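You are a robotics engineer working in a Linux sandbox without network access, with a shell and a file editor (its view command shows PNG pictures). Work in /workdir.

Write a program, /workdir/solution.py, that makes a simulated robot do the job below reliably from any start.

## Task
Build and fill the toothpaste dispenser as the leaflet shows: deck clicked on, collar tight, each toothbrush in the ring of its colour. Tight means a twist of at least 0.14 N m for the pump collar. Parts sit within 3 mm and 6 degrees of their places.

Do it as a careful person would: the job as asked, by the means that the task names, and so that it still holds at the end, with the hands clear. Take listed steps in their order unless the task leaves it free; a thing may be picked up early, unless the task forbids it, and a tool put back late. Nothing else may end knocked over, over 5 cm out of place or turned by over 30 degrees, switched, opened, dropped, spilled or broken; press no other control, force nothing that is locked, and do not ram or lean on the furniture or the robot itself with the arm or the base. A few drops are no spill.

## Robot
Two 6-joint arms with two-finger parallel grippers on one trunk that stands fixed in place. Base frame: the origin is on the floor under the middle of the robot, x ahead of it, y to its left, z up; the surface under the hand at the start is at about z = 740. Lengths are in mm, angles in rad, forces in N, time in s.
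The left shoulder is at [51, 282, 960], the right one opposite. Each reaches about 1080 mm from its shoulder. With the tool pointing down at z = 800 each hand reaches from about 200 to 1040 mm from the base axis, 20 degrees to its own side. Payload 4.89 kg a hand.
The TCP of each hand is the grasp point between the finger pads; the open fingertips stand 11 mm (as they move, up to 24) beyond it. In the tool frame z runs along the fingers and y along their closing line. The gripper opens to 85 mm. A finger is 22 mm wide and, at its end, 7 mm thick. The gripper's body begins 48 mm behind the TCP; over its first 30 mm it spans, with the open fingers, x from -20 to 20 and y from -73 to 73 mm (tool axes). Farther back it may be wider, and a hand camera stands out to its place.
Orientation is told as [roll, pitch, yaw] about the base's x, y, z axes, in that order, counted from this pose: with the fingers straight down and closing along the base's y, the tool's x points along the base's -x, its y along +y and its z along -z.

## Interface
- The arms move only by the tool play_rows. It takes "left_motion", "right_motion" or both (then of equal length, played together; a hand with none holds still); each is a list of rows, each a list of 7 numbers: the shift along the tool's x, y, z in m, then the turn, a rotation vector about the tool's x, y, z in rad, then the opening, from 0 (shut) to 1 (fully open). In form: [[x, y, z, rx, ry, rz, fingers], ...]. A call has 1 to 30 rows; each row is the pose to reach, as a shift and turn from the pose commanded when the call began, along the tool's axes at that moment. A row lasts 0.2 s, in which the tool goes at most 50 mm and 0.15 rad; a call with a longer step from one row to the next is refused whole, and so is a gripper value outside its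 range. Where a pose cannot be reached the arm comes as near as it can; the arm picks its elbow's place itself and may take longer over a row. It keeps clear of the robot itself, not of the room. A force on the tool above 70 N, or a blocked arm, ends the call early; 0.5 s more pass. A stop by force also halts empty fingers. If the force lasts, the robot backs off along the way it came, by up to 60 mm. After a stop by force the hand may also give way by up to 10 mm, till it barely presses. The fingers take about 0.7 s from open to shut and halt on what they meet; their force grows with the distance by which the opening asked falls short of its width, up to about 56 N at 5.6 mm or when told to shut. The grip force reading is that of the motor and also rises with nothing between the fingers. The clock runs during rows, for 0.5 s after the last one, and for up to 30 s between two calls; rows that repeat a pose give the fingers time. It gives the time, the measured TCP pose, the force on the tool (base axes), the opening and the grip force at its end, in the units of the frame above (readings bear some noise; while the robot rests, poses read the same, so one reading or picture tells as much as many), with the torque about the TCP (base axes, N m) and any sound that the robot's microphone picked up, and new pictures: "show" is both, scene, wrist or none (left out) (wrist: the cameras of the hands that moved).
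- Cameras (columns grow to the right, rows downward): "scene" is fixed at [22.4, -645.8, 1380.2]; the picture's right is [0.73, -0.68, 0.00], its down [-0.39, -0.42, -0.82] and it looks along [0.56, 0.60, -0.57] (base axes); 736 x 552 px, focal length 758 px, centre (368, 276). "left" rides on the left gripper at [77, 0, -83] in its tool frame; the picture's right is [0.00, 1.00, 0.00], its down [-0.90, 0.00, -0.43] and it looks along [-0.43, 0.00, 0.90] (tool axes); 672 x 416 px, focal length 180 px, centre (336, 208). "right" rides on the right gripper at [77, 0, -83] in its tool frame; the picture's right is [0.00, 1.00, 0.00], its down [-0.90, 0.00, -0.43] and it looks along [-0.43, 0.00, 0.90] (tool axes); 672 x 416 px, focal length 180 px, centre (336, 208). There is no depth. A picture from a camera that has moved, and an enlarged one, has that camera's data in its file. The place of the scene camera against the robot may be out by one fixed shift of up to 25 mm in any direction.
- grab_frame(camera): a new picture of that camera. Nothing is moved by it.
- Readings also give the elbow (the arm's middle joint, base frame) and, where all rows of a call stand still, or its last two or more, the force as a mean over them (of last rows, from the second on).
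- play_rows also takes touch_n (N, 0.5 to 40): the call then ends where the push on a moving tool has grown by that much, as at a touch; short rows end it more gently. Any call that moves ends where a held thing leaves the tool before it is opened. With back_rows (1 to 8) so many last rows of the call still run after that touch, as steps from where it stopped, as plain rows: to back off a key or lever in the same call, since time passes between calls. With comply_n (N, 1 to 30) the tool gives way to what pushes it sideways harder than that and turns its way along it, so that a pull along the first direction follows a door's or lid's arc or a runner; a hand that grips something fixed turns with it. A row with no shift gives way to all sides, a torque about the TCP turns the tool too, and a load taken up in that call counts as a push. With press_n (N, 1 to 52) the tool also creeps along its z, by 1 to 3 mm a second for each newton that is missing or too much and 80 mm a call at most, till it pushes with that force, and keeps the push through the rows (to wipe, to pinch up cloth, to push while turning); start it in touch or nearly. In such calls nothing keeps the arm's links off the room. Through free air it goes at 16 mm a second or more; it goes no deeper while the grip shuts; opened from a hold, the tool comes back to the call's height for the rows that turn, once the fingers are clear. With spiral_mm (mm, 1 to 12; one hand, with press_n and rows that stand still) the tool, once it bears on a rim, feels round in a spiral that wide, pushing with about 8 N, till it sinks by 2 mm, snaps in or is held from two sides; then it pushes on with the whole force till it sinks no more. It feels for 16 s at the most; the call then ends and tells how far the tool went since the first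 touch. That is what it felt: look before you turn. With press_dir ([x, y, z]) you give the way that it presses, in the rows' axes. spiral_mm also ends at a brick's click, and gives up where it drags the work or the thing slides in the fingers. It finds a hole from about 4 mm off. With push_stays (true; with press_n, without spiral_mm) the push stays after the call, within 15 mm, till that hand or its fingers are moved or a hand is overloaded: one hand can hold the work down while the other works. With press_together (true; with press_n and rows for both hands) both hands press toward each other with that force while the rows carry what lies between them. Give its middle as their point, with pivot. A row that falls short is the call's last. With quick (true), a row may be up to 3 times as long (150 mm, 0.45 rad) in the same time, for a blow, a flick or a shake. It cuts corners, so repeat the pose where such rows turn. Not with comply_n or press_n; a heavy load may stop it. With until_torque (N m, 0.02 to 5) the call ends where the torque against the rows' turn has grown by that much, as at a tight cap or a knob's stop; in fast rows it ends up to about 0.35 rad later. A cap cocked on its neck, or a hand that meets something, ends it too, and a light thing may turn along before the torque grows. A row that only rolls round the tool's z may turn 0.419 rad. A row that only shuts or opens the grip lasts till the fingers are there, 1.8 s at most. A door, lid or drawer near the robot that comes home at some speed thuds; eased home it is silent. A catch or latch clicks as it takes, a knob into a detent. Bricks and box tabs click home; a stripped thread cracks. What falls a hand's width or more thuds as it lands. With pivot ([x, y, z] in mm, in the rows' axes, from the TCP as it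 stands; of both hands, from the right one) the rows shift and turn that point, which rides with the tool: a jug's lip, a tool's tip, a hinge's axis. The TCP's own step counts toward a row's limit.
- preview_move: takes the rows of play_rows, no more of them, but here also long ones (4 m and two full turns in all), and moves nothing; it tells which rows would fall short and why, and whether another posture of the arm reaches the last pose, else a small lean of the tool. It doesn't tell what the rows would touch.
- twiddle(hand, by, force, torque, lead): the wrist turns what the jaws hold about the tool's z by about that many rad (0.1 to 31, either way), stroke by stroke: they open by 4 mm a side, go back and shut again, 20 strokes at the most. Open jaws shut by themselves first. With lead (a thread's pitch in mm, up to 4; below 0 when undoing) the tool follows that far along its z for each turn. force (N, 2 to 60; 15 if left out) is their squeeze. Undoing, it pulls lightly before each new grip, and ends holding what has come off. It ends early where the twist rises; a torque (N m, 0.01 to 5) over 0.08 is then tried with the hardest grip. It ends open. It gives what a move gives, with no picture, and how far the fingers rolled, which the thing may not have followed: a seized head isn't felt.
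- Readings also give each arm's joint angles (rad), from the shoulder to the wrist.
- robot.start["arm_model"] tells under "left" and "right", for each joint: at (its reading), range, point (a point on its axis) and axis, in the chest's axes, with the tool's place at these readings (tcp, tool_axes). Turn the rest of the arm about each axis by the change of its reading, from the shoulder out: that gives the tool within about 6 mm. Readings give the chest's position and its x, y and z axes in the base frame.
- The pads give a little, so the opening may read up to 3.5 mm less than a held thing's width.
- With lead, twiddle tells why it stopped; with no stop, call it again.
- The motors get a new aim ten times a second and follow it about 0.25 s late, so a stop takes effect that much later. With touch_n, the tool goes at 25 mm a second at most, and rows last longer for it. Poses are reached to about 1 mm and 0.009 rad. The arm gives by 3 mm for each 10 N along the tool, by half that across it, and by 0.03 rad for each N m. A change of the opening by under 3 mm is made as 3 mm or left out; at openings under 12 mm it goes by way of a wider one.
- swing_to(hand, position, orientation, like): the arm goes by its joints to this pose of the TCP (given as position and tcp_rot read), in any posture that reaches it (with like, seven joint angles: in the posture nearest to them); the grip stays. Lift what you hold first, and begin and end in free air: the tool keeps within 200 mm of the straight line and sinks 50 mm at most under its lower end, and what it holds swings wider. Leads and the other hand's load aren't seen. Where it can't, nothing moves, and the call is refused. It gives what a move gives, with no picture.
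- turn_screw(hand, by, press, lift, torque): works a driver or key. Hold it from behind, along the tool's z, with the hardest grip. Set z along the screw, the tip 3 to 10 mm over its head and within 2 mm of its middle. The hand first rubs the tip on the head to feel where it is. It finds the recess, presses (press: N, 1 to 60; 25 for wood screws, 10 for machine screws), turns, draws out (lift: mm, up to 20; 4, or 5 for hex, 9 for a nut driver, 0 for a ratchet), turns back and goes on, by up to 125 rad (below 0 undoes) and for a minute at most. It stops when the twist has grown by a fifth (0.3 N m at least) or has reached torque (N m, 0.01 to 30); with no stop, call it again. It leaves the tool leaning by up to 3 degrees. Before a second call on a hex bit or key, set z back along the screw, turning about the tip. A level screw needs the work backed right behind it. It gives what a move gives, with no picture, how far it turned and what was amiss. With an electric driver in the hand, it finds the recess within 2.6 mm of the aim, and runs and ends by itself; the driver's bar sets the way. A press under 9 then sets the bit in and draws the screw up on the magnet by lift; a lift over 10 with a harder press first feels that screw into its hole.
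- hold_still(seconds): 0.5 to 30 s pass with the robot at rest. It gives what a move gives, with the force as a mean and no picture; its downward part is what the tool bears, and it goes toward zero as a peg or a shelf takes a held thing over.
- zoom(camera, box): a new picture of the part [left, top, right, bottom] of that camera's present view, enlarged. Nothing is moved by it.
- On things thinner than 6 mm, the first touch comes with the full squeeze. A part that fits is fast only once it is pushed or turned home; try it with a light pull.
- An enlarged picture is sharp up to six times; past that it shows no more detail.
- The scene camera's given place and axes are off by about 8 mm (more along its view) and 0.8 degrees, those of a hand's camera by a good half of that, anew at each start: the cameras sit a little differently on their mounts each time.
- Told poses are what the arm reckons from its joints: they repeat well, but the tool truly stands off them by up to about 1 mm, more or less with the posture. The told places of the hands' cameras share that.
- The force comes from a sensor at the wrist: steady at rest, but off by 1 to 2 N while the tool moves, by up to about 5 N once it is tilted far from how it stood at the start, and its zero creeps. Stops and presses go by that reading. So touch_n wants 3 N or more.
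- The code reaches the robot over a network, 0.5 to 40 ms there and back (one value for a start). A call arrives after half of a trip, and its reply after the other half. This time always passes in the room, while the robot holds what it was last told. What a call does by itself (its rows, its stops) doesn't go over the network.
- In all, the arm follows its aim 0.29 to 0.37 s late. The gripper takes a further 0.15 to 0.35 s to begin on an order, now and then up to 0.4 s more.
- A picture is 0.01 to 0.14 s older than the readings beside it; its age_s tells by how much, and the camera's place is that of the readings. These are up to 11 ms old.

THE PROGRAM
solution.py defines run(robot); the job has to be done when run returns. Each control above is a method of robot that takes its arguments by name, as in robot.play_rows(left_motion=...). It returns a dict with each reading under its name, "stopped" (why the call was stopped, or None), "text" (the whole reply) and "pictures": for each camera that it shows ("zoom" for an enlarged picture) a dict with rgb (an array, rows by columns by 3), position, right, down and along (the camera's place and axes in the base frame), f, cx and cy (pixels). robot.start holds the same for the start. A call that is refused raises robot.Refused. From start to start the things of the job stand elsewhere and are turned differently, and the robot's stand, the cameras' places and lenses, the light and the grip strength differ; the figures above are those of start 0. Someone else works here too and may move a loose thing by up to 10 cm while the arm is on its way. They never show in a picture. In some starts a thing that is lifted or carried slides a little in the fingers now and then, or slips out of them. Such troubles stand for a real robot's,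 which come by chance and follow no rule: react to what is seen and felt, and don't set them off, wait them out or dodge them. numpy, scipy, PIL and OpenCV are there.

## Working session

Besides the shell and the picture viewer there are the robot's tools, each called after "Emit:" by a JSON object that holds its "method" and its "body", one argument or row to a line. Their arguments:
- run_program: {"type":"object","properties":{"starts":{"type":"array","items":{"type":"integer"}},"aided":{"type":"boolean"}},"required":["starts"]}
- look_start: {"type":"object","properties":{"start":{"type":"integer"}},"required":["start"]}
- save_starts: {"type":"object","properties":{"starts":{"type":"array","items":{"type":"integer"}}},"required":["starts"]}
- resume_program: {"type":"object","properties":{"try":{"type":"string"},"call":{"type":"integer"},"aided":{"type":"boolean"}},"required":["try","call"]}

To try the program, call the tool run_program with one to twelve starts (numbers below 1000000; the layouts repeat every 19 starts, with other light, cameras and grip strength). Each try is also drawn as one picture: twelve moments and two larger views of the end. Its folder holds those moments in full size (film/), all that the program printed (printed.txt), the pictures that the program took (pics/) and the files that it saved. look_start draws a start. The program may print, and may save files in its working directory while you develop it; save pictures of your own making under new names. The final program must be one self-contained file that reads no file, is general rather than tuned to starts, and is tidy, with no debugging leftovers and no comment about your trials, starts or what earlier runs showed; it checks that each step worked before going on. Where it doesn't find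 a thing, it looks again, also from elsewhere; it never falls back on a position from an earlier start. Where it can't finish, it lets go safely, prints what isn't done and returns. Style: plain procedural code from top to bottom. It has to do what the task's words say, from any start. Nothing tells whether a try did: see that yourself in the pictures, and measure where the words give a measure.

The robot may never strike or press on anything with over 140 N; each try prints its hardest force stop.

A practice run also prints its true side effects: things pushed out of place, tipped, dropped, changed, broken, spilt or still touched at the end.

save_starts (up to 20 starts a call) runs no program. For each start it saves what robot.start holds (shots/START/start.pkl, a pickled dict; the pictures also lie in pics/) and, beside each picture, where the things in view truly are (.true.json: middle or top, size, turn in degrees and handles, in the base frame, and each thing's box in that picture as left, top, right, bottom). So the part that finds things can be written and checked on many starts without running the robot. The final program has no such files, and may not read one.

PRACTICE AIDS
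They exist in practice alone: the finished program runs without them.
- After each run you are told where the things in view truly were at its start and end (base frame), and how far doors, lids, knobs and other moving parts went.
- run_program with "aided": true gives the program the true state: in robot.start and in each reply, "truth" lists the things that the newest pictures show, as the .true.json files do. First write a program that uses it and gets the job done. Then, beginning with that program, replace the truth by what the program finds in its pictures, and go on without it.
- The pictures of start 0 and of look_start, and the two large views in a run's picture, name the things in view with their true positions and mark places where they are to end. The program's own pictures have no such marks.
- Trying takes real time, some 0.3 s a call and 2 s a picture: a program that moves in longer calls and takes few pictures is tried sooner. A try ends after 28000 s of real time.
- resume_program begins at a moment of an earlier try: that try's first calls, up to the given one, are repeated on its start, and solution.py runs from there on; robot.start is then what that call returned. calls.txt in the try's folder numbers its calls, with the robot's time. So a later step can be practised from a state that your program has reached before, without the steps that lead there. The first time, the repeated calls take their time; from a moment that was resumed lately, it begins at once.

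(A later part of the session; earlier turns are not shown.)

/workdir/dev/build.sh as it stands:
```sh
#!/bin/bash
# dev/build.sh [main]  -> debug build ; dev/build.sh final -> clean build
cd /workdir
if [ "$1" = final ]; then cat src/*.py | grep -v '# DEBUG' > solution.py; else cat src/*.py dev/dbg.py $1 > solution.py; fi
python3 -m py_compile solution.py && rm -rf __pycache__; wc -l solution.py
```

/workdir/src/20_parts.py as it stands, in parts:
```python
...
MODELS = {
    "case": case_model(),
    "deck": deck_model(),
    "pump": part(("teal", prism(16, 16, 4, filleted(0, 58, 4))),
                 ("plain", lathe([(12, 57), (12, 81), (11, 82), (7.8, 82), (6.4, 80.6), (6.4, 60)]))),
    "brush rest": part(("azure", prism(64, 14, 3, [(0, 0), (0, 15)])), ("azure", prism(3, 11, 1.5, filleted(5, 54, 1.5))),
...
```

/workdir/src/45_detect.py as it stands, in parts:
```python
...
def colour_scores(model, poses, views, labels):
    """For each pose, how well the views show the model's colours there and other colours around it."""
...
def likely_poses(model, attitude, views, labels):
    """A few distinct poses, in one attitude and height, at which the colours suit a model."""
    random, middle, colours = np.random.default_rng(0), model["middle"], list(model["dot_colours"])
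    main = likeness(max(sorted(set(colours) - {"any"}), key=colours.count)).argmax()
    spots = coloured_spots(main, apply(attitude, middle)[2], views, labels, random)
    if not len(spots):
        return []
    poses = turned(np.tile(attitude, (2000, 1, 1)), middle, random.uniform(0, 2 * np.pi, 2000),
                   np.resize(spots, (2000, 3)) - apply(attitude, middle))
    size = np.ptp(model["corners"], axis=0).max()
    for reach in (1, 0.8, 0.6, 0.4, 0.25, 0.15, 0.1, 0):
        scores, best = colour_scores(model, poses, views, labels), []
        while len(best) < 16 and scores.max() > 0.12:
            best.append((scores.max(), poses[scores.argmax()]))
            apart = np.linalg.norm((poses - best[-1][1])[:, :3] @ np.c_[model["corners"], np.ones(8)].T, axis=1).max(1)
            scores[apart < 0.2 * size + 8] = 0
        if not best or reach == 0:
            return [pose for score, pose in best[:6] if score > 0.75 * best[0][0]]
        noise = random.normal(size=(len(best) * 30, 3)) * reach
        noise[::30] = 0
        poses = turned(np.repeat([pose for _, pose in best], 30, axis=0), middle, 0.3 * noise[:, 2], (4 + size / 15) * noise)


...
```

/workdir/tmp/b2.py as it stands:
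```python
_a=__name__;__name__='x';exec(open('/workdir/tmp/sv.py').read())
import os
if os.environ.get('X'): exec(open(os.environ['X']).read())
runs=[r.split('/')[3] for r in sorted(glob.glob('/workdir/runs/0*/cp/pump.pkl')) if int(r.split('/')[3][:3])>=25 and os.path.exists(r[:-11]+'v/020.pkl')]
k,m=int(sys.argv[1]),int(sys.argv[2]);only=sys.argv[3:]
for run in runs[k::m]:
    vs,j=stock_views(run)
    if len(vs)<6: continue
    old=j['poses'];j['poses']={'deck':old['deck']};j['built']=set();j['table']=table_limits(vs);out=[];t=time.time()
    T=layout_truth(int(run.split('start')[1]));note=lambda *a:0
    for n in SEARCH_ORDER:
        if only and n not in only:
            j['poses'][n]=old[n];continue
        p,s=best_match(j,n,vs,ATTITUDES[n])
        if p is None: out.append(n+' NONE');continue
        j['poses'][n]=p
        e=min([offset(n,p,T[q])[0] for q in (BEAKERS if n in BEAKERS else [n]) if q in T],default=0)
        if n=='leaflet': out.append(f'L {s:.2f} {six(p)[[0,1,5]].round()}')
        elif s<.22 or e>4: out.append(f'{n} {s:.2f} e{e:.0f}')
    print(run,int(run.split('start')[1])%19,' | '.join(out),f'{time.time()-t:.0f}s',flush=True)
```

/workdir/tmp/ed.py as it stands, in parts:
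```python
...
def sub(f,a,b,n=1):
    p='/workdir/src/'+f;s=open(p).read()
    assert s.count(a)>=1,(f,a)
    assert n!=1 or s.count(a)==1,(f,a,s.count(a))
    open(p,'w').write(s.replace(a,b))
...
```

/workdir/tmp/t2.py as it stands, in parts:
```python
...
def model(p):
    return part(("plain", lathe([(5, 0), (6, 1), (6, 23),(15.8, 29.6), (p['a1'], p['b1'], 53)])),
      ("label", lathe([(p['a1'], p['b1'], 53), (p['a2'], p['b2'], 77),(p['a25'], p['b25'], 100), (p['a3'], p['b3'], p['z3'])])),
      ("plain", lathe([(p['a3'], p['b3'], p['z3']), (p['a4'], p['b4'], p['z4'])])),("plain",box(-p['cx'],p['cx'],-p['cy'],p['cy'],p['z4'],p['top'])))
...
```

View /workdir/tmp/o.png

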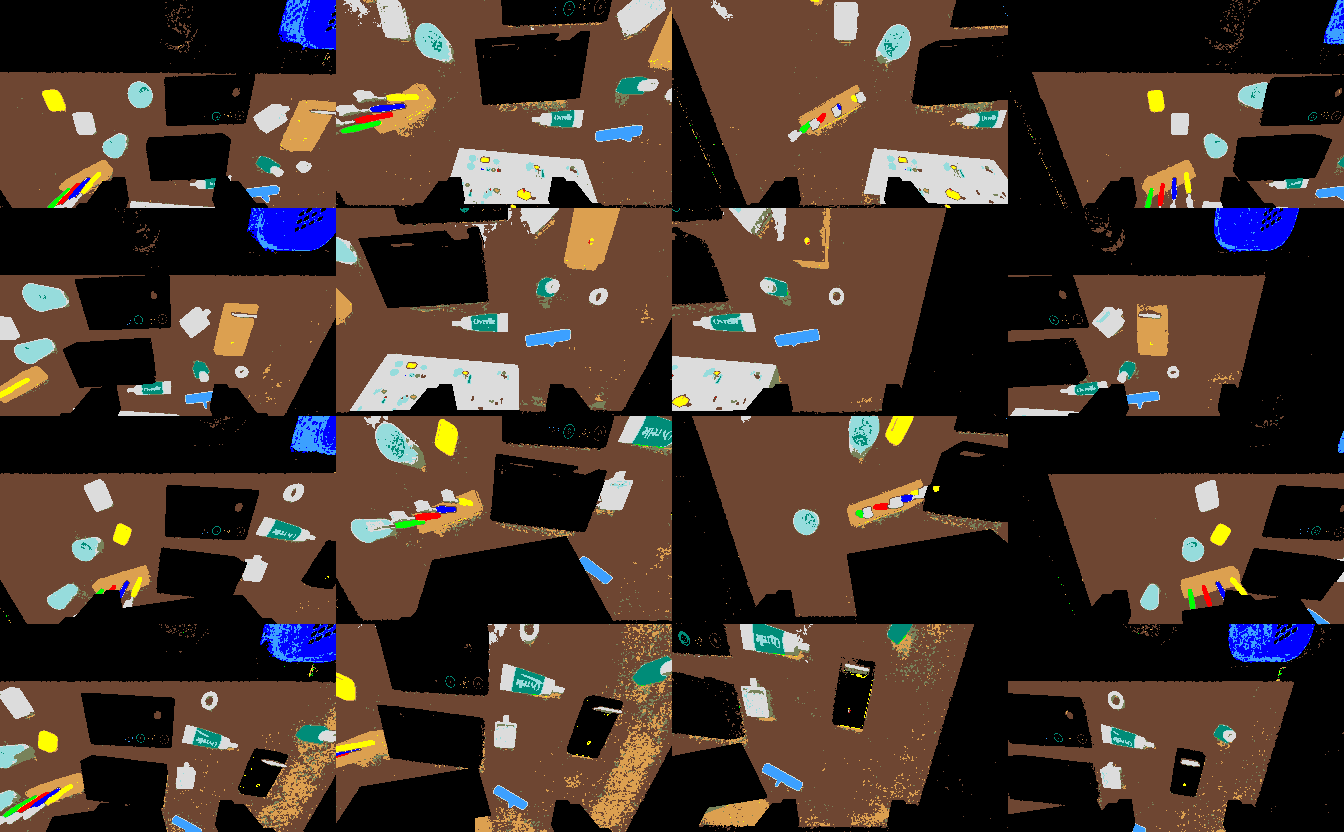

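```bash
cd /workdir/tmp && cat > e.py <<'E'
from ed import *
sub('45_detect.py','''        scores, best = colour_scores(model, poses, views, labels), []
''','''        scores, best = colour_scores(model, poses, views, labels), []
        if model is MODELS["leaflet"]:
            # it stands facing its reader
            scores[poses[:, 0, 1] < 0.5] = 0
''')
sub('45_detect.py','''            apart = np.linalg.norm((poses - best[-1][1])[:, :3] @ np.c_[model["corners"], np.ones(8)].T, axis=1).max(1)
            scores[apart < 0.2 * size + 8] = 0
''','''            apart = (poses - best[-1][1])[:, :3] @ np.c_[model["corners"], np.ones(8)].T
            scores[np.linalg.norm(apart, axis=1).max(1) < 0.2 * size + 8] = 0
            scores[np.linalg.norm(apart.mean(2), axis=1) < 0.5 * size] *= 0.94
''')
sub('45_detect.py','best[:6] if','best[:10] if')
E
python e.py; cd ..; sed -i 's/>=25 and/>=27 and/; s/elif s<.22 or e>4/elif s<.15 or e>5/' tmp/b2.py; export OMP_NUM_THREADS=1; (timeout 575 python tmp/b2.py 0 2 > tmp/a.txt &  timeout 575 python tmp/b2.py 1 2 > tmp/b.txt; wait); cat tmp/a.txt tmp/b.txt | sort -k2n
```

```text
027_start57 0 L 0.41 [841. -46. -91.] 42s
027_start58 1 L 0.38 [947. -46. -91.] 40s
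027_start59 2 L 0.37 [1008. -264.  -80.] 42s
028_start78 2 L 0.45 [1009. -264.  -80.] 46s
027_start60 3 L 0.23 [ 904. -172. -103.] | paddle 0.10 e4 42s
027_start61 4 L 0.20 [915.  70. -91.] | brush block 0.12 e2 | paddle 0.10 e5 | yellow brush 0.17 e5 | blue brush 0.15 e5 43s
027_start62 5 L 0.42 [920.   7. -96.] 41s
028_start81 5 L 0.45 [920.   5. -96.] 45s
027_start63 6 L 0.36 [1020. -101.  -84.] 44s
027_start64 7 L 0.42 [988.   6. -90.] | paddle 0.14 e1 42s
027_start65 8 L 0.44 [ 902. -113.  -92.] 45s
027_start66 9 L 0.42 [1050. -185.  -95.] 46s
028_start67 10 L 0.51 [906. -72. -86.] 47s
028_start68 11 L 0.49 [1062.   45.  -94.] 47s
028_start69 12 L 0.50 [1008.  -68.  -82.] 45s
028_start70 13 L 0.44 [987. -39. -93.] 48s
028_start71 14 L 0.45 [ 919. -205.  -87.] 46s
028_start72 15 L 0.44 [981. -52. -88.] 44s
028_start73 16 L 0.48 [ 906. -190.  -99.] 48s
028_start74 17 L 0.37 [969.  82. -89.] 48s
028_start75 18 L 0.36 [895.  36. -93.] 48s
```

```bash
cd /workdir && dev/build.sh dev/m.py && head -3 dev/m.py
```

```text
2125 solution.py
_EARLY=['pump','brush rest','paddle','drawer','deck'];_LATE=['collar','soap holder','soap',BEAKERS[1],'tube','red brush','green brush']
DROPS={None:_EARLY+['yellow brush'],**dict.fromkeys((13,14,17,18,72,81),_LATE)};FORCE=[]
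```

Emit:
{"method": "run_program", "body": {
  "starts": [72,81,13,14,17,18,3,6,10,11],
  "aided": true
}}

```text
start 72: the program ran to its end; ended at 7663 s after 4671 calls; force stops 0; side effects: td green on the floor; picture: runs/029_start72/film.png
truly, at the start (base frame, mm): dispenser case middle [746.0, -51.0, 771.0], turned -99.0 degrees; brush rest middle [890.0, 259.0, 767.0], turned 112.0 degrees; paste pump middle [527.0, 210.0, 781.0], turned 150.0 degrees; push paddle middle [588.0, 336.0, 772.0], turned -100.0 degrees; floss drawer middle [658.0, 138.0, 755.0], turned -98.0 degrees; mint toothpaste middle [761.0, 254.0, 753.0], turned 140.0 degrees; red toothbrush middle [712.0, -330.0, 837.0], turned -115.0 degrees; yellow toothbrush middle [751.0, -249.0, 837.0], turned -115.0 degrees; green toothbrush middle [693.0, -371.0, 837.0], turned -115.0 degrees; blue toothbrush middle [732.0, -290.0, 837.0], turned -115.0 degrees; small beaker middle [874.0, -392.0, 779.0], turned 75.0 degrees; small beaker middle [602.0, -475.0, 779.0], turned 100.0 degrees; soap holder middle [601.0, -330.0, 748.0], turned -39.0 degrees; amber soap middle [783.0, -459.0, 752.0], turned 171.0 degrees; top deck middle [565.0, -66.0, 756.0], turned -98.0 degrees; pump collar middle [757.0, 362.0, 748.0], turned 177.0 degrees
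truly, at the end (base frame, mm): dispenser case middle [751.0, -54.0, 771.0], turned -101.0 degrees; brush rest middle [799.0, -18.0, 771.0], turned 79.0 degrees; paste pump middle [744.0, 25.0, 785.0], turned 78.0 degrees; push paddle middle [711.0, 31.0, 772.0], turned -101.0 degrees; floss drawer middle [700.0, -105.0, 759.0], turned -101.0 degrees; mint toothpaste middle [744.0, 25.0, 881.0], turned 74.0 degrees; red toothbrush middle [806.0, 34.0, 840.0], turned -102.0 degrees; yellow toothbrush middle [799.0, -1.0, 840.0], turned -101.0 degrees; green toothbrush middle [449.0, 33.0, 6.0], turned 79.0 degrees; blue toothbrush middle [786.0, -67.0, 840.0], turned -102.0 degrees; small beaker middle [764.0, -143.0, 847.0], turned 84.0 degrees; small beaker middle [704.0, -131.0, 847.0], turned 62.0 degrees; soap holder middle [723.0, -51.0, 816.0], turned -101.0 degrees; amber soap middle [724.0, -52.0, 824.0], turned 79.0 degrees; top deck middle [751.0, -54.0, 812.0], turned -101.0 degrees; pump collar middle [744.0, 25.0, 817.0], turned 173.0 degrees
gave up collar
gave up green brush
gave up blue brush
Stopped: the blue brush could not be put in. Not done: collar, green brush, blue brush.

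start 81: the program ran to its end; ended at 2575 s after 1261 calls; force stops 0; side effects: none; picture: runs/029_start81/film.png
truly, at the start (base frame, mm): dispenser case middle [593.0, 14.0, 771.0], turned -86.0 degrees; brush rest middle [750.0, 310.0, 767.0], turned -81.0 degrees; paste pump middle [620.0, 283.0, 781.0], turned 77.0 degrees; push paddle middle [452.0, 372.0, 772.0], turned -94.0 degrees; floss drawer middle [469.0, 259.0, 755.0], turned -141.0 degrees; mint toothpaste middle [707.0, 111.0, 753.0], turned -179.0 degrees; red toothbrush middle [691.0, -351.0, 837.0], turned -61.0 degrees; yellow toothbrush middle [647.0, -273.0, 837.0], turned -61.0 degrees; green toothbrush middle [713.0, -391.0, 837.0], turned -61.0 degrees; blue toothbrush middle [669.0, -312.0, 837.0], turned -61.0 degrees; small beaker middle [546.0, -195.0, 779.0], turned 30.0 degrees; small beaker middle [414.0, -111.0, 779.0], turned 104.0 degrees; soap holder middle [493.0, -296.0, 748.0], turned -1.0 degrees; amber soap middle [430.0, -362.0, 752.0], turned 7.0 degrees; top deck middle [430.0, 65.0, 756.0], turned -88.0 degrees; pump collar middle [639.0, 429.0, 748.0], turned -162.0 degrees
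truly, at the end (base frame, mm): dispenser case middle [592.0, 15.0, 771.0], turned -86.0 degrees; brush rest middle [629.0, 62.0, 771.0], turned -86.0 degrees; paste pump middle [565.0, 89.0, 785.0], turned 3.0 degrees; push paddle middle [531.0, 86.0, 772.0], turned -86.0 degrees; floss drawer middle [556.0, -48.0, 759.0], turned -86.0 degrees; mint toothpaste middle [565.0, 89.0, 881.0], turned 100.0 degrees; red toothbrush middle [622.0, 114.0, 840.0], turned -90.0 degrees; yellow toothbrush middle [626.0, 78.0, 840.0], turned -87.0 degrees; green toothbrush middle [628.0, 46.0, 840.0], turned -82.0 degrees; blue toothbrush middle [630.0, 12.0, 840.0], turned -87.0 degrees; small beaker middle [628.0, -67.0, 847.0], turned 49.0 degrees; small beaker middle [566.0, -71.0, 847.0], turned 139.0 degrees; soap holder middle [564.0, 10.0, 816.0], turned 94.0 degrees; amber soap middle [563.0, 11.0, 824.0], turned -86.0 degrees; top deck middle [592.0, 15.0, 812.0], turned -86.0 degrees; pump collar middle [565.0, 89.0, 817.0], turned 81.0 degrees
The dispenser is built and filled.

start 13: the program ran to its end; ended at 3852 s after 1897 calls; force stops 0; side effects: none; picture: runs/029_start13/film.png
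truly, at the start (base frame, mm): dispenser case middle [762.0, -46.0, 771.0], turned 87.0 degrees; brush rest middle [564.0, 145.0, 767.0], turned 13.0 degrees; paste pump middle [787.0, 300.0, 781.0], turned 38.0 degrees; push paddle middle [597.0, 407.0, 772.0], turned -101.0 degrees; floss drawer middle [729.0, 209.0, 755.0], turned -73.0 degrees; mint toothpaste middle [574.0, 223.0, 753.0], turned -157.0 degrees; red toothbrush middle [806.0, -321.0, 837.0], turned -91.0 degrees; yellow toothbrush middle [809.0, -231.0, 837.0], turned -92.0 degrees; green toothbrush middle [805.0, -366.0, 837.0], turned -92.0 degrees; blue toothbrush middle [807.0, -276.0, 837.0], turned -91.0 degrees; small beaker middle [616.0, -225.0, 779.0], turned -74.0 degrees; small beaker middle [733.0, -315.0, 779.0], turned -75.0 degrees; soap holder middle [897.0, -365.0, 748.0], turned -117.0 degrees; amber soap middle [840.0, -476.0, 752.0], turned 97.0 degrees; top deck middle [591.0, -30.0, 756.0], turned -96.0 degrees; pump collar middle [802.0, 130.0, 748.0], turned -91.0 degrees
truly, at the end (base frame, mm): dispenser case middle [730.0, -47.0, 771.0], turned 98.0 degrees; brush rest middle [697.0, -97.0, 771.0], turned 98.0 degrees; paste pump middle [763.0, -119.0, 785.0], turned -82.0 degrees; push paddle middle [796.0, -114.0, 772.0], turned 98.0 degrees; floss drawer middle [761.0, 18.0, 759.0], turned 98.0 degrees; mint toothpaste middle [864.0, 16.0, 753.0], turned -170.0 degrees; red toothbrush middle [768.0, -171.0, 747.0], turned -84.0 degrees; yellow toothbrush middle [702.0, -114.0, 840.0], turned 91.0 degrees; green toothbrush middle [697.0, -80.0, 840.0], turned 91.0 degrees; blue toothbrush middle [692.0, -46.0, 840.0], turned 99.0 degrees; small beaker middle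 [688.0, 32.0, 847.0], turned -46.0 degrees; small beaker middle [749.0, 42.0, 847.0], turned 150.0 degrees; soap holder middle [757.0, -40.0, 816.0], turned -82.0 degrees; amber soap middle [755.0, -39.0, 824.0], turned 98.0 degrees; top deck middle [730.0, -47.0, 812.0], turned 98.0 degrees; pump collar middle [763.0, -120.0, 817.0], turned -176.0 degrees
gave up tube
gave up red brush
Stopped: the blue brush could not be put in. Not done: tube, red brush.

start 14: the program ran to its end; ended at 3317 s after 1664 calls; force stops 0; side effects: none; picture: runs/029_start14/film.png
truly, at the start (base frame, mm): dispenser case middle [665.0, -69.0, 771.0], turned 93.0 degrees; brush rest middle [712.0, 227.0, 767.0], turned -95.0 degrees; paste pump middle [805.0, 117.0, 781.0], turned 36.0 degrees; push paddle middle [528.0, 203.0, 772.0], turned -87.0 degrees; floss drawer middle [496.0, 41.0, 755.0], turned -6.0 degrees; mint toothpaste middle [648.0, 132.0, 753.0], turned -65.0 degrees; red toothbrush middle [749.0, -334.0, 837.0], turned -71.0 degrees; yellow toothbrush middle [719.0, -249.0, 837.0], turned -71.0 degrees; green toothbrush middle [764.0, -377.0, 837.0], turned -71.0 degrees; blue toothbrush middle [734.0, -292.0, 837.0], turned -71.0 degrees; small beaker middle [528.0, -325.0, 779.0], turned -73.0 degrees; small beaker middle [492.0, -495.0, 779.0], turned -81.0 degrees; soap holder middle [605.0, -427.0, 748.0], turned -140.0 degrees; amber soap middle [645.0, -577.0, 752.0], turned 132.0 degrees; top deck middle [503.0, -144.0, 756.0], turned -94.0 degrees; pump collar middle [455.0, 195.0, 748.0], turned 117.0 degrees
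truly, at the end (base frame, mm): dispenser case middle [650.0, -71.0, 771.0], turned 94.0 degrees; brush rest middle [614.0, -119.0, 771.0], turned -85.0 degrees; paste pump middle [678.0, -145.0, 785.0], turned 3.0 degrees; push paddle middle [711.0, -143.0, 772.0], turned 94.0 degrees; floss drawer middle [685.0, -9.0, 759.0], turned 94.0 degrees; mint toothpaste middle [677.0, -146.0, 881.0], turned 94.0 degrees; red toothbrush middle [743.0, -211.0, 746.0], turned 90.0 degrees; yellow toothbrush middle [617.0, -136.0, 840.0], turned 96.0 degrees; green toothbrush middle [615.0, -101.0, 840.0], turned 97.0 degrees; blue toothbrush middle [612.0, -69.0, 840.0], turned 86.0 degrees; small beaker middle [674.0, 15.0, 847.0], turned -148.0 degrees; small beaker middle [612.0, 11.0, 847.0], turned -27.0 degrees; soap holder middle [677.0, -67.0, 816.0], turned -86.0 degrees; amber soap middle [675.0, -68.0, 824.0], turned 94.0 degrees; top deck middle [650.0, -71.0, 812.0], turned 94.0 degrees; pump collar middle [678.0, -145.0, 817.0], turned 111.0 degrees
gave up red brush
Stopped: the blue brush could not be put in. Not done: red brush.

start 17: the program ran to its end; ended at 7194 s after 6001 calls; force stops 0; side effects: none; picture: runs/029_start17/film.png
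truly, at the start (base frame, mm): dispenser case middle [667.0, 64.0, 771.0], turned -87.0 degrees; brush rest middle [744.0, 317.0, 767.0], turned 97.0 degrees; paste pump middle [623.0, 355.0, 781.0], turned 109.0 degrees; push paddle middle [569.0, 472.0, 772.0], turned -90.0 degrees; floss drawer middle [627.0, 269.0, 755.0], turned -36.0 degrees; mint toothpaste middle [499.0, 216.0, 753.0], turned 62.0 degrees; red toothbrush middle [743.0, -265.0, 837.0], turned -90.0 degrees; yellow toothbrush middle [743.0, -175.0, 837.0], turned -90.0 degrees; green toothbrush middle [743.0, -310.0, 837.0], turned -90.0 degrees; blue toothbrush middle [743.0, -220.0, 837.0], turned -90.0 degrees; small beaker middle [814.0, 63.0, 779.0], turned -149.0 degrees; small beaker middle [639.0, -290.0, 779.0], turned 72.0 degrees; soap holder middle [489.0, -181.0, 748.0], turned 161.0 degrees; amber soap middle [845.0, -212.0, 752.0], turned -20.0 degrees; top deck middle [510.0, 40.0, 756.0], turned -90.0 degrees; pump collar middle [499.0, 432.0, 748.0], turned -81.0 degrees
truly, at the end (base frame, mm): dispenser case middle [664.0, 64.0, 771.0], turned -87.0 degrees; brush rest middle [701.0, 111.0, 771.0], turned 93.0 degrees; paste pump middle [638.0, 138.0, 785.0], turned 1.0 degrees; push paddle middle [604.0, 137.0, 772.0], turned -87.0 degrees; floss drawer middle [628.0, 1.0, 759.0], turned -87.0 degrees; mint toothpaste middle [496.0, 211.0, 753.0], turned 62.0 degrees; red toothbrush middle [743.0, -265.0, 837.0], turned -90.0 degrees; yellow toothbrush middle [743.0, -175.0, 837.0], turned -90.0 degrees; green toothbrush middle [743.0, -310.0, 837.0], turned -90.0 degrees; blue toothbrush middle [743.0, -220.0, 837.0], turned -90.0 degrees; small beaker middle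 [739.0, 227.0, 764.0], turned -38.0 degrees; small beaker middle [639.0, -290.0, 779.0], turned 72.0 degrees; soap holder middle [637.0, 60.0, 816.0], turned -87.0 degrees; amber soap middle [678.0, -35.0, 828.0], turned -90.0 degrees; top deck middle [664.0, 64.0, 812.0], turned -87.0 degrees; pump collar middle [638.0, 138.0, 817.0], turned 134.0 degrees
gave up soap
gave up first beaker
gave up second beaker
gave up tube
gave up red brush
gave up yellow brush
gave up green brush
gave up blue brush
Stopped: the blue brush could not be put in. Not done: soap, first beaker, second beaker, tube, red brush, yellow brush, green brush, blue brush.

start 18: the program ran to its end; ended at 2236 s after 1165 calls; force stops 0; side effects: none; picture: runs/029_start18/film.png
truly, at the start (base frame, mm): dispenser case middle [613.0, 36.0, 771.0], turned -91.0 degrees; brush rest middle [737.0, 179.0, 767.0], turned 88.0 degrees; paste pump middle [484.0, 284.0, 781.0], turned -130.0 degrees; push paddle middle [510.0, 425.0, 772.0], turned -90.0 degrees; floss drawer middle [724.0, 412.0, 755.0], turned 165.0 degrees; mint toothpaste middle [427.0, 472.0, 753.0], turned -37.0 degrees; red toothbrush middle [709.0, -212.0, 837.0], turned -91.0 degrees; yellow toothbrush middle [711.0, -122.0, 837.0], turned -91.0 degrees; green toothbrush middle [708.0, -257.0, 837.0], turned -91.0 degrees; blue toothbrush middle [710.0, -167.0, 837.0], turned -91.0 degrees; small beaker middle [597.0, -399.0, 779.0], turned 73.0 degrees; small beaker middle [557.0, -289.0, 779.0], turned -166.0 degrees; soap holder middle [569.0, -170.0, 748.0], turned -87.0 degrees; amber soap middle [734.0, -379.0, 752.0], turned 149.0 degrees; top deck middle [454.0, -9.0, 756.0], turned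 -90.0 degrees; pump collar middle [731.0, 23.0, 748.0], turned 30.0 degrees
truly, at the end (base frame, mm): dispenser case middle [612.0, 37.0, 771.0], turned -90.0 degrees; brush rest middle [652.0, 83.0, 771.0], turned 90.0 degrees; paste pump middle [590.0, 114.0, 785.0], turned 179.0 degrees; push paddle middle [556.0, 113.0, 772.0], turned -90.0 degrees; floss drawer middle [572.0, -22.0, 759.0], turned -90.0 degrees; mint toothpaste middle [591.0, 114.0, 881.0], turned -91.0 degrees; red toothbrush middle [649.0, 133.0, 840.0], turned -91.0 degrees; yellow toothbrush middle [649.0, 100.0, 840.0], turned -90.0 degrees; green toothbrush middle [649.0, 66.0, 840.0], turned -91.0 degrees; blue toothbrush middle [649.0, 31.0, 840.0], turned -91.0 degrees; small beaker middle [643.0, -47.0, 847.0], turned 96.0 degrees; small beaker middle [580.0, -45.0, 847.0], turned -123.0 degrees; soap holder middle [584.0, 35.0, 816.0], turned 90.0 degrees; amber soap middle [584.0, 37.0, 824.0], turned -90.0 degrees; top deck middle [612.0, 37.0, 812.0], turned -90.0 degrees; pump collar middle [590.0, 114.0, 817.0], turned 11.0 degrees
The dispenser is built and filled.

start 3: the program ran to its end; ended at 2069 s after 1042 calls; force stops 0; side effects: none; picture: runs/029_start3/film.png
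truly, at the start (base frame, mm): dispenser case middle [638.0, -153.0, 771.0], turned -103.0 degrees; brush rest middle [605.0, 45.0, 767.0], turned 21.0 degrees; paste pump middle [793.0, 148.0, 781.0], turned -79.0 degrees; push paddle middle [486.0, 281.0, 772.0], turned -112.0 degrees; floss drawer middle [448.0, 94.0, 755.0], turned -105.0 degrees; mint toothpaste middle [753.0, 236.0, 753.0], turned -126.0 degrees; red toothbrush middle [626.0, -488.0, 837.0], turned -88.0 degrees; yellow toothbrush middle [623.0, -398.0, 837.0], turned -88.0 degrees; green toothbrush middle [628.0, -533.0, 837.0], turned -88.0 degrees; blue toothbrush middle [625.0, -443.0, 837.0], turned -88.0 degrees; small beaker middle [424.0, -533.0, 779.0], turned 4.0 degrees; small beaker middle [528.0, -466.0, 779.0], turned 159.0 degrees; soap holder middle [426.0, -402.0, 748.0], turned 148.0 degrees; amber soap middle [490.0, -320.0, 752.0], turned -29.0 degrees; top deck middle [449.0, -107.0, 756.0], turned -88.0 degrees; pump collar middle [583.0, 116.0, 748.0], turned -90.0 degrees
truly, at the end (base frame, mm): dispenser case middle [636.0, -154.0, 771.0], turned -103.0 degrees; brush rest middle [685.0, -119.0, 771.0], turned 77.0 degrees; paste pump middle [632.0, -75.0, 785.0], turned 75.0 degrees; push paddle middle [599.0, -67.0, 772.0], turned -103.0 degrees; floss drawer middle [583.0, -202.0, 759.0], turned -103.0 degrees; mint toothpaste middle [632.0, -75.0, 881.0], turned 75.0 degrees; red toothbrush middle [694.0, -69.0, 840.0], turned -103.0 degrees; yellow toothbrush middle [687.0, -102.0, 840.0], turned -104.0 degrees; green toothbrush middle [679.0, -135.0, 840.0], turned -103.0 degrees; blue toothbrush middle [671.0, -169.0, 840.0], turned -103.0 degrees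; small beaker middle [647.0, -243.0, 847.0], turned 41.0 degrees; small beaker middle [587.0, -228.0, 847.0], turned 173.0 degrees; soap holder middle [608.0, -149.0, 816.0], turned 77.0 degrees; amber soap middle [609.0, -149.0, 824.0], turned -104.0 degrees; top deck middle [636.0, -154.0, 812.0], turned -104.0 degrees; pump collar middle [632.0, -75.0, 817.0], turned -82.0 degrees
The dispenser is built and filled.

start 6: the program ran to its end; ended at 2702 s after 1501 calls; force stops 0; side effects: none; picture: runs/029_start6/film.png
truly, at the start (base frame, mm): dispenser case middle [742.0, -39.0, 771.0], turned -106.0 degrees; brush rest middle [857.0, 193.0, 767.0], turned 150.0 degrees; paste pump middle [687.0, 132.0, 781.0], turned 6.0 degrees; push paddle middle [637.0, 381.0, 772.0], turned -101.0 degrees; floss drawer middle [578.0, 148.0, 755.0], turned 4.0 degrees; mint toothpaste middle [546.0, 442.0, 753.0], turned 148.0 degrees; red toothbrush middle [802.0, -403.0, 837.0], turned -95.0 degrees; yellow toothbrush middle [809.0, -313.0, 837.0], turned -95.0 degrees; green toothbrush middle [798.0, -448.0, 837.0], turned -95.0 degrees; blue toothbrush middle [805.0, -358.0, 837.0], turned -95.0 degrees; small beaker middle [712.0, -250.0, 779.0], turned -169.0 degrees; small beaker middle [701.0, -402.0, 779.0], turned -158.0 degrees; soap holder middle [604.0, -314.0, 748.0], turned 52.0 degrees; amber soap middle [502.0, -309.0, 752.0], turned -106.0 degrees; top deck middle [547.0, -94.0, 756.0], turned -90.0 degrees; pump collar middle [742.0, 264.0, 748.0], turned -147.0 degrees
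truly, at the end (base frame, mm): dispenser case middle [743.0, -38.0, 771.0], turned -106.0 degrees; brush rest middle [794.0, -6.0, 771.0], turned 74.0 degrees; paste pump middle [743.0, 41.0, 785.0], turned -18.0 degrees; push paddle middle [746.0, 134.0, 742.0], turned -105.0 degrees; floss drawer middle [689.0, -84.0, 759.0], turned -106.0 degrees; mint toothpaste middle [743.0, 41.0, 881.0], turned 74.0 degrees; red toothbrush middle [806.0, 43.0, 840.0], turned -107.0 degrees; yellow toothbrush middle [797.0, 11.0, 840.0], turned -107.0 degrees; green toothbrush middle [787.0, -21.0, 840.0], turned -107.0 degrees; blue toothbrush middle [777.0, -55.0, 840.0], turned -106.0 degrees; small beaker middle [750.0, -127.0, 847.0], turned -157.0 degrees; small beaker middle [690.0, -110.0, 847.0], turned -159.0 degrees; soap holder middle [715.0, -33.0, 816.0], turned 74.0 degrees; amber soap middle [716.0, -33.0, 824.0], turned -106.0 degrees; top deck middle [743.0, -38.0, 812.0], turned -106.0 degrees; pump collar middle [743.0, 41.0, 817.0], turned -112.0 degrees
gave up paddle
Stopped: the blue brush could not be put in. Not done: paddle.

start 10: the program ran to its end; ended at 3340 s after 1255 calls; force stops 0; side effects: none; picture: runs/029_start10/film.png
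truly, at the start (base frame, mm): dispenser case middle [653.0, -93.0, 771.0], turned -97.0 degrees; brush rest middle [634.0, 125.0, 767.0], turned 121.0 degrees; paste pump middle [476.0, 244.0, 781.0], turned -44.0 degrees; push paddle middle [542.0, 269.0, 772.0], turned -87.0 degrees; floss drawer middle [501.0, 125.0, 755.0], turned -149.0 degrees; mint toothpaste middle [538.0, 383.0, 753.0], turned 105.0 degrees; red toothbrush middle [649.0, -353.0, 837.0], turned -86.0 degrees; yellow toothbrush middle [643.0, -263.0, 837.0], turned -86.0 degrees; green toothbrush middle [651.0, -397.0, 837.0], turned -86.0 degrees; blue toothbrush middle [646.0, -308.0, 837.0], turned -86.0 degrees; small beaker middle [502.0, -293.0, 779.0], turned -27.0 degrees; small beaker middle [470.0, -471.0, 779.0], turned -149.0 degrees; soap holder middle [408.0, -309.0, 748.0], turned -123.0 degrees; amber soap middle [785.0, -432.0, 752.0], turned -55.0 degrees; top deck middle [458.0, -81.0, 756.0], turned -77.0 degrees; pump collar middle [415.0, 166.0, 748.0], turned 107.0 degrees
truly, at the end (base frame, mm): dispenser case middle [652.0, -92.0, 771.0], turned -97.0 degrees; brush rest middle [696.0, -37.0, 801.0], turned 86.0 degrees; paste pump middle [640.0, -14.0, 785.0], turned 82.0 degrees; push paddle middle [551.0, -92.0, 742.0], turned -167.0 degrees; floss drawer middle [501.0, 125.0, 755.0], turned -149.0 degrees; mint toothpaste middle [639.0, -15.0, 881.0], turned 83.0 degrees; red toothbrush middle [649.0, -353.0, 837.0], turned -86.0 degrees; yellow toothbrush middle [643.0, -263.0, 837.0], turned -86.0 degrees; green toothbrush middle [651.0, -397.0, 837.0], turned -86.0 degrees; blue toothbrush middle [646.0, -308.0, 837.0], turned -86.0 degrees; small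 beaker middle [502.0, -293.0, 779.0], turned -27.0 degrees; small beaker middle [470.0, -471.0, 779.0], turned -149.0 degrees; soap holder middle [408.0, -309.0, 748.0], turned -123.0 degrees; amber soap middle [785.0, -432.0, 752.0], turned -55.0 degrees; top deck middle [830.0, 250.0, 756.0], turned 0.0 degrees; pump collar middle [640.0, -14.0, 817.0], turned 117.0 degrees
gave up brush rest
gave up paddle
gave up drawer
gave up deck
The deck is pressed fully down, but no click was heard.
gave up soap holder
gave up soap
gave up first beaker
gave up second beaker
gave up red brush
gave up yellow brush
gave up green brush
gave up blue brush
Stopped: the blue brush could not be put in. Not done: brush rest, paddle, drawer, deck, soap holder, soap, first beaker, second beaker, red brush, yellow brush, green brush, blue brush.

start 11: the program ran to its end; ended at 2404 s after 1259 calls; force stops 0; side effects: none; picture: runs/029_start11/film.png
truly, at the start (base frame, mm): dispenser case middle [757.0, 0.0, 771.0], turned -93.0 degrees; brush rest middle [881.0, 212.0, 767.0], turned -72.0 degrees; paste pump middle [876.0, -4.0, 781.0], turned -172.0 degrees; push paddle middle [691.0, 439.0, 772.0], turned -104.0 degrees; floss drawer middle [580.0, 456.0, 755.0], turned -156.0 degrees; mint toothpaste middle [735.0, 253.0, 753.0], turned -19.0 degrees; red toothbrush middle [879.0, -356.0, 837.0], turned -81.0 degrees; yellow toothbrush middle [865.0, -267.0, 837.0], turned -81.0 degrees; green toothbrush middle [887.0, -400.0, 837.0], turned -81.0 degrees; blue toothbrush middle [872.0, -311.0, 837.0], turned -81.0 degrees; small beaker middle [703.0, -397.0, 779.0], turned 25.0 degrees; small beaker middle [552.0, -183.0, 779.0], turned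 10.0 degrees; soap holder middle [585.0, -327.0, 748.0], turned -81.0 degrees; amber soap middle [712.0, -268.0, 752.0], turned -123.0 degrees; top deck middle [604.0, 2.0, 756.0], turned -89.0 degrees; pump collar middle [621.0, 243.0, 748.0], turned 148.0 degrees
truly, at the end (base frame, mm): dispenser case middle [761.0, 0.0, 771.0], turned -94.0 degrees; brush rest middle [805.0, 42.0, 771.0], turned -94.0 degrees; paste pump middle [745.0, 77.0, 785.0], turned 175.0 degrees; push paddle middle [751.0, 5.0, 746.0], turned 82.0 degrees; floss drawer middle [580.0, 456.0, 755.0], turned -156.0 degrees; mint toothpaste middle [745.0, 78.0, 881.0], turned 28.0 degrees; red toothbrush middle [805.0, 93.0, 840.0], turned -95.0 degrees; yellow toothbrush middle [803.0, 59.0, 840.0], turned -95.0 degrees; green toothbrush middle [801.0, 25.0, 840.0], turned -95.0 degrees; blue toothbrush middle [798.0, -8.0, 840.0], turned -95.0 degrees; small beaker middle [724.0, -81.0, 847.0], turned 33.0 degrees; small beaker middle [785.0, -86.0, 847.0], turned 15.0 degrees; soap holder middle [734.0, 0.0, 816.0], turned -94.0 degrees; amber soap middle [734.0, 0.0, 824.0], turned -94.0 degrees; top deck middle [761.0, 0.0, 812.0], turned -95.0 degrees; pump collar middle [745.0, 77.0, 817.0], turned 133.0 degrees
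gave up paddle
gave up drawer
Stopped: the blue brush could not be put in. Not done: paddle, drawer.
```

```bash
cd /workdir; ls; wc -l src/*.py; ls runs | tail -15
```

```text
dev
pics
runs
shots
solution.py
src
start0
tmp
    76 src/00_head.py
    75 src/10_shapes.py
    99 src/20_parts.py
   158 src/30_edges.py
    84 src/40_camera.py
   169 src/45_detect.py
   147 src/50_arm.py
   368 src/60_plan.py
   136 src/65_search.py
   215 src/70_look.py
   253 src/80_handle.py
   167 src/85_finish.py
    91 src/90_run.py
  2038 total
028_start73
028_start74
028_start75
028_start78
028_start81
029_start10
029_start11
029_start13
029_start14
029_start17
029_start18
029_start3
029_start6
029_start72
029_start81
```

```bash
cd /workdir; cat src/90_run.py; cat dev/m.py; cat dev/build.sh
```

```text
# ---------------------------------------------------------------- the whole job

def new_job(robot):
    job = {"robot": robot, "reading": robot.start, "poses": {}, "homes": {}, "built": set(), "lost": set(), "clicked": False,
           "held": dict.fromkeys(HANDS), "opening": dict.fromkeys(HANDS, OPEN), "aim": {},
           "mount": dict.fromkeys(HANDS, np.eye(4)), "lens": {}, "grey": {}}
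    for hand in HANDS:
        picture = robot.grab_frame(camera=hand)["pictures"][hand]
        job["aim"][hand] = tool_pose(job, hand)
        job["lens"][hand] = {"place": inverse(job["aim"][hand]) @ camera_pose(picture), "f": picture["f"],
                             "centre": np.array([picture["cx"], picture["cy"]]), "size": np.array(picture["rgb"].shape[1::-1])}
    return job


def get_ready(job):
    """Calibrates the cameras and finds all things. Gives what went wrong, or None."""
    for hand in HANDS:
        move(job, hand, raised(hand, job["aim"][hand], LOOKOUT))
    for hand in HANDS:
        if not any((attempt == 0 and "deck" in job["poses"] or find_deck(job)) and calibrate(job, hand) for attempt in range(3)):
            return "the deck was not found"
    job["hub"] = job["poses"]["deck"][:2, 3]
    take_stock(job, 0, -90, 90)
    missing = [name for name in MODELS if name not in job["poses"]]
    return "not found: " + ", ".join(missing) if missing else None


def install(job, name):
    """Brings a part into its seat, starting over from where things are when a step fails. Tells whether it is in."""
    job["failed"], failures, asides = [], 0, [-90, 90]
    for _ in range(14):
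        if any(job["held"].values()) or not find_lost(job):
            break
        if entered(job, name) and (failures < 2 or name in ("drawer", "collar")):
            job["built"].add(name)
            if finish(job, name):
                return True
            failures += 1
        else:
            job["built"].discard(name)
            failures = 0
            if not move_toward_seat(job, name):
                if not asides:
                    break
                take_stock(job, asides.pop())
    job["built"].discard(name)
    return False


def build(job):
    """Puts the parts in, in the order of the leaflet, and looks the loose ones over at the end. Gives what went wrong, or None."""
    job["built"].add("case")
    for _ in range(3):
        for name in [name for name in SEATS if name not in job["built"]]:
            checkpoint(job, name)  # DEBUG
            job["clicked"] = False
            if not install(job, name):
                return f"the {name} could not be put in"
            if name == "deck" and not job["clicked"]:
                print("The deck is pressed fully down, but no click was heard.")
        checkpoint(job, "inspection")  # DEBUG
        displaced = {name for name in ("soap", *BEAKERS, "tube", *BRUSHES) if not in_place(job, name)}
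        if not displaced:
            return None
        job["built"] -= displaced
    return "some parts do not stay in their places"


def stand_down(job):
    """Sets whatever a hand still holds down where it was taken, and takes both hands clear."""
    for hand in HANDS:
        if holding(job, hand) and travel(job, hand, shift(z=HOVER) @ job["taken at"]):
            move(job, hand, job["taken at"], 4, touch_n=4)
            let_go(job, hand)
    for hand in HANDS:
        travel(job, hand, PARKED[hand])


def run(robot):
    job = new_job(robot)
    try:
        trouble = get_ready(job) or build(job)
    except robot.Refused as refusal:
        trouble = f"the robot refused a call ({refusal})"
    stand_down(job)
    if trouble:
        print(f"Stopped: {trouble}. Not done: {', '.join(name for name in SEATS if name not in job['built'])}.")
    else:
        print("The dispenser is built and filled.")
_EARLY=['pump','brush rest','paddle','drawer','deck'];_LATE=['collar','soap holder','soap',BEAKERS[1],'tube','red brush','green brush']
DROPS={None:_EARLY+['yellow brush'],**dict.fromkeys((13,14,17,18,72,81),_LATE)};FORCE=[]

_START=int(_os.getcwd().split('start')[-1].split('_')[0]);_R=np.random.default_rng(_START+int(_os.getcwd().split('/')[-1][:3])*1000)
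_DROPS=set(DROPS.get(_START,DROPS[None]));_play,_install,_site=play,install,case_site
def play(job,hand,poses,**o):
    h=job['held'][hand]
    if h and h[0] in _DROPS and len(poses)>10 and not o and np.linalg.norm((poses[-1]-job['poses']['case'])[:2,3])<170 and np.linalg.norm((poses[0]-poses[-1])[:2,3])>60:
        _DROPS.discard(h[0]);d=_R.uniform(5,130)
        k=next(i for i,p in enumerate(poses) if np.linalg.norm((p-poses[-1])[:2,3])<d)
        if not _play(job,hand,poses[:k+1]): return False
        w=job['opening'][hand];note(job,'!!! DROP',h[0],apply(job['aim'][hand]@h[1],MODELS[h[0]]['middle']));set_fingers(job,hand,w+30);set_fingers(job,hand,w);return False
    return _play(job,hand,poses,**o)
def install(job,name):
    if SEATS[name]['parent'] in job.setdefault('skipped',set()) or not _install(job,name):
        note(job,'!!! GAVE UP',name);print('gave up',name);job['skipped'].add(name);job['lost'].clear()
        if any(job['held'].values()): return False
    return not(name==BRUSHES[-1] and job['skipped'])
def case_site(job):
    if _START in FORCE and 'site' not in job:
        maps=height_maps(job,"case",*(set(SEATS)-set(BRUSHES)))
        job['site']=next(s for x,y in((65,0),(-65,0),(50,40),(-50,40),(0,62)) if headroom(maps,floor_plan(s:=job['poses']['case']@shift(x,y)))[1]>-2)
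    return job['site'] if _START in FORCE and offset('case',job['site'],job['poses']['case'])[0]>10 else _site(job)
#!/bin/bash
# dev/build.sh [main]  -> debug build ; dev/build.sh final -> clean build
cd /workdir
if [ "$1" = final ]; then cat src/*.py | grep -v '# DEBUG' > solution.py; else cat src/*.py dev/dbg.py $1 > solution.py; fi
python3 -m py_compile solution.py && rm -rf __pycache__; wc -l solution.py
```

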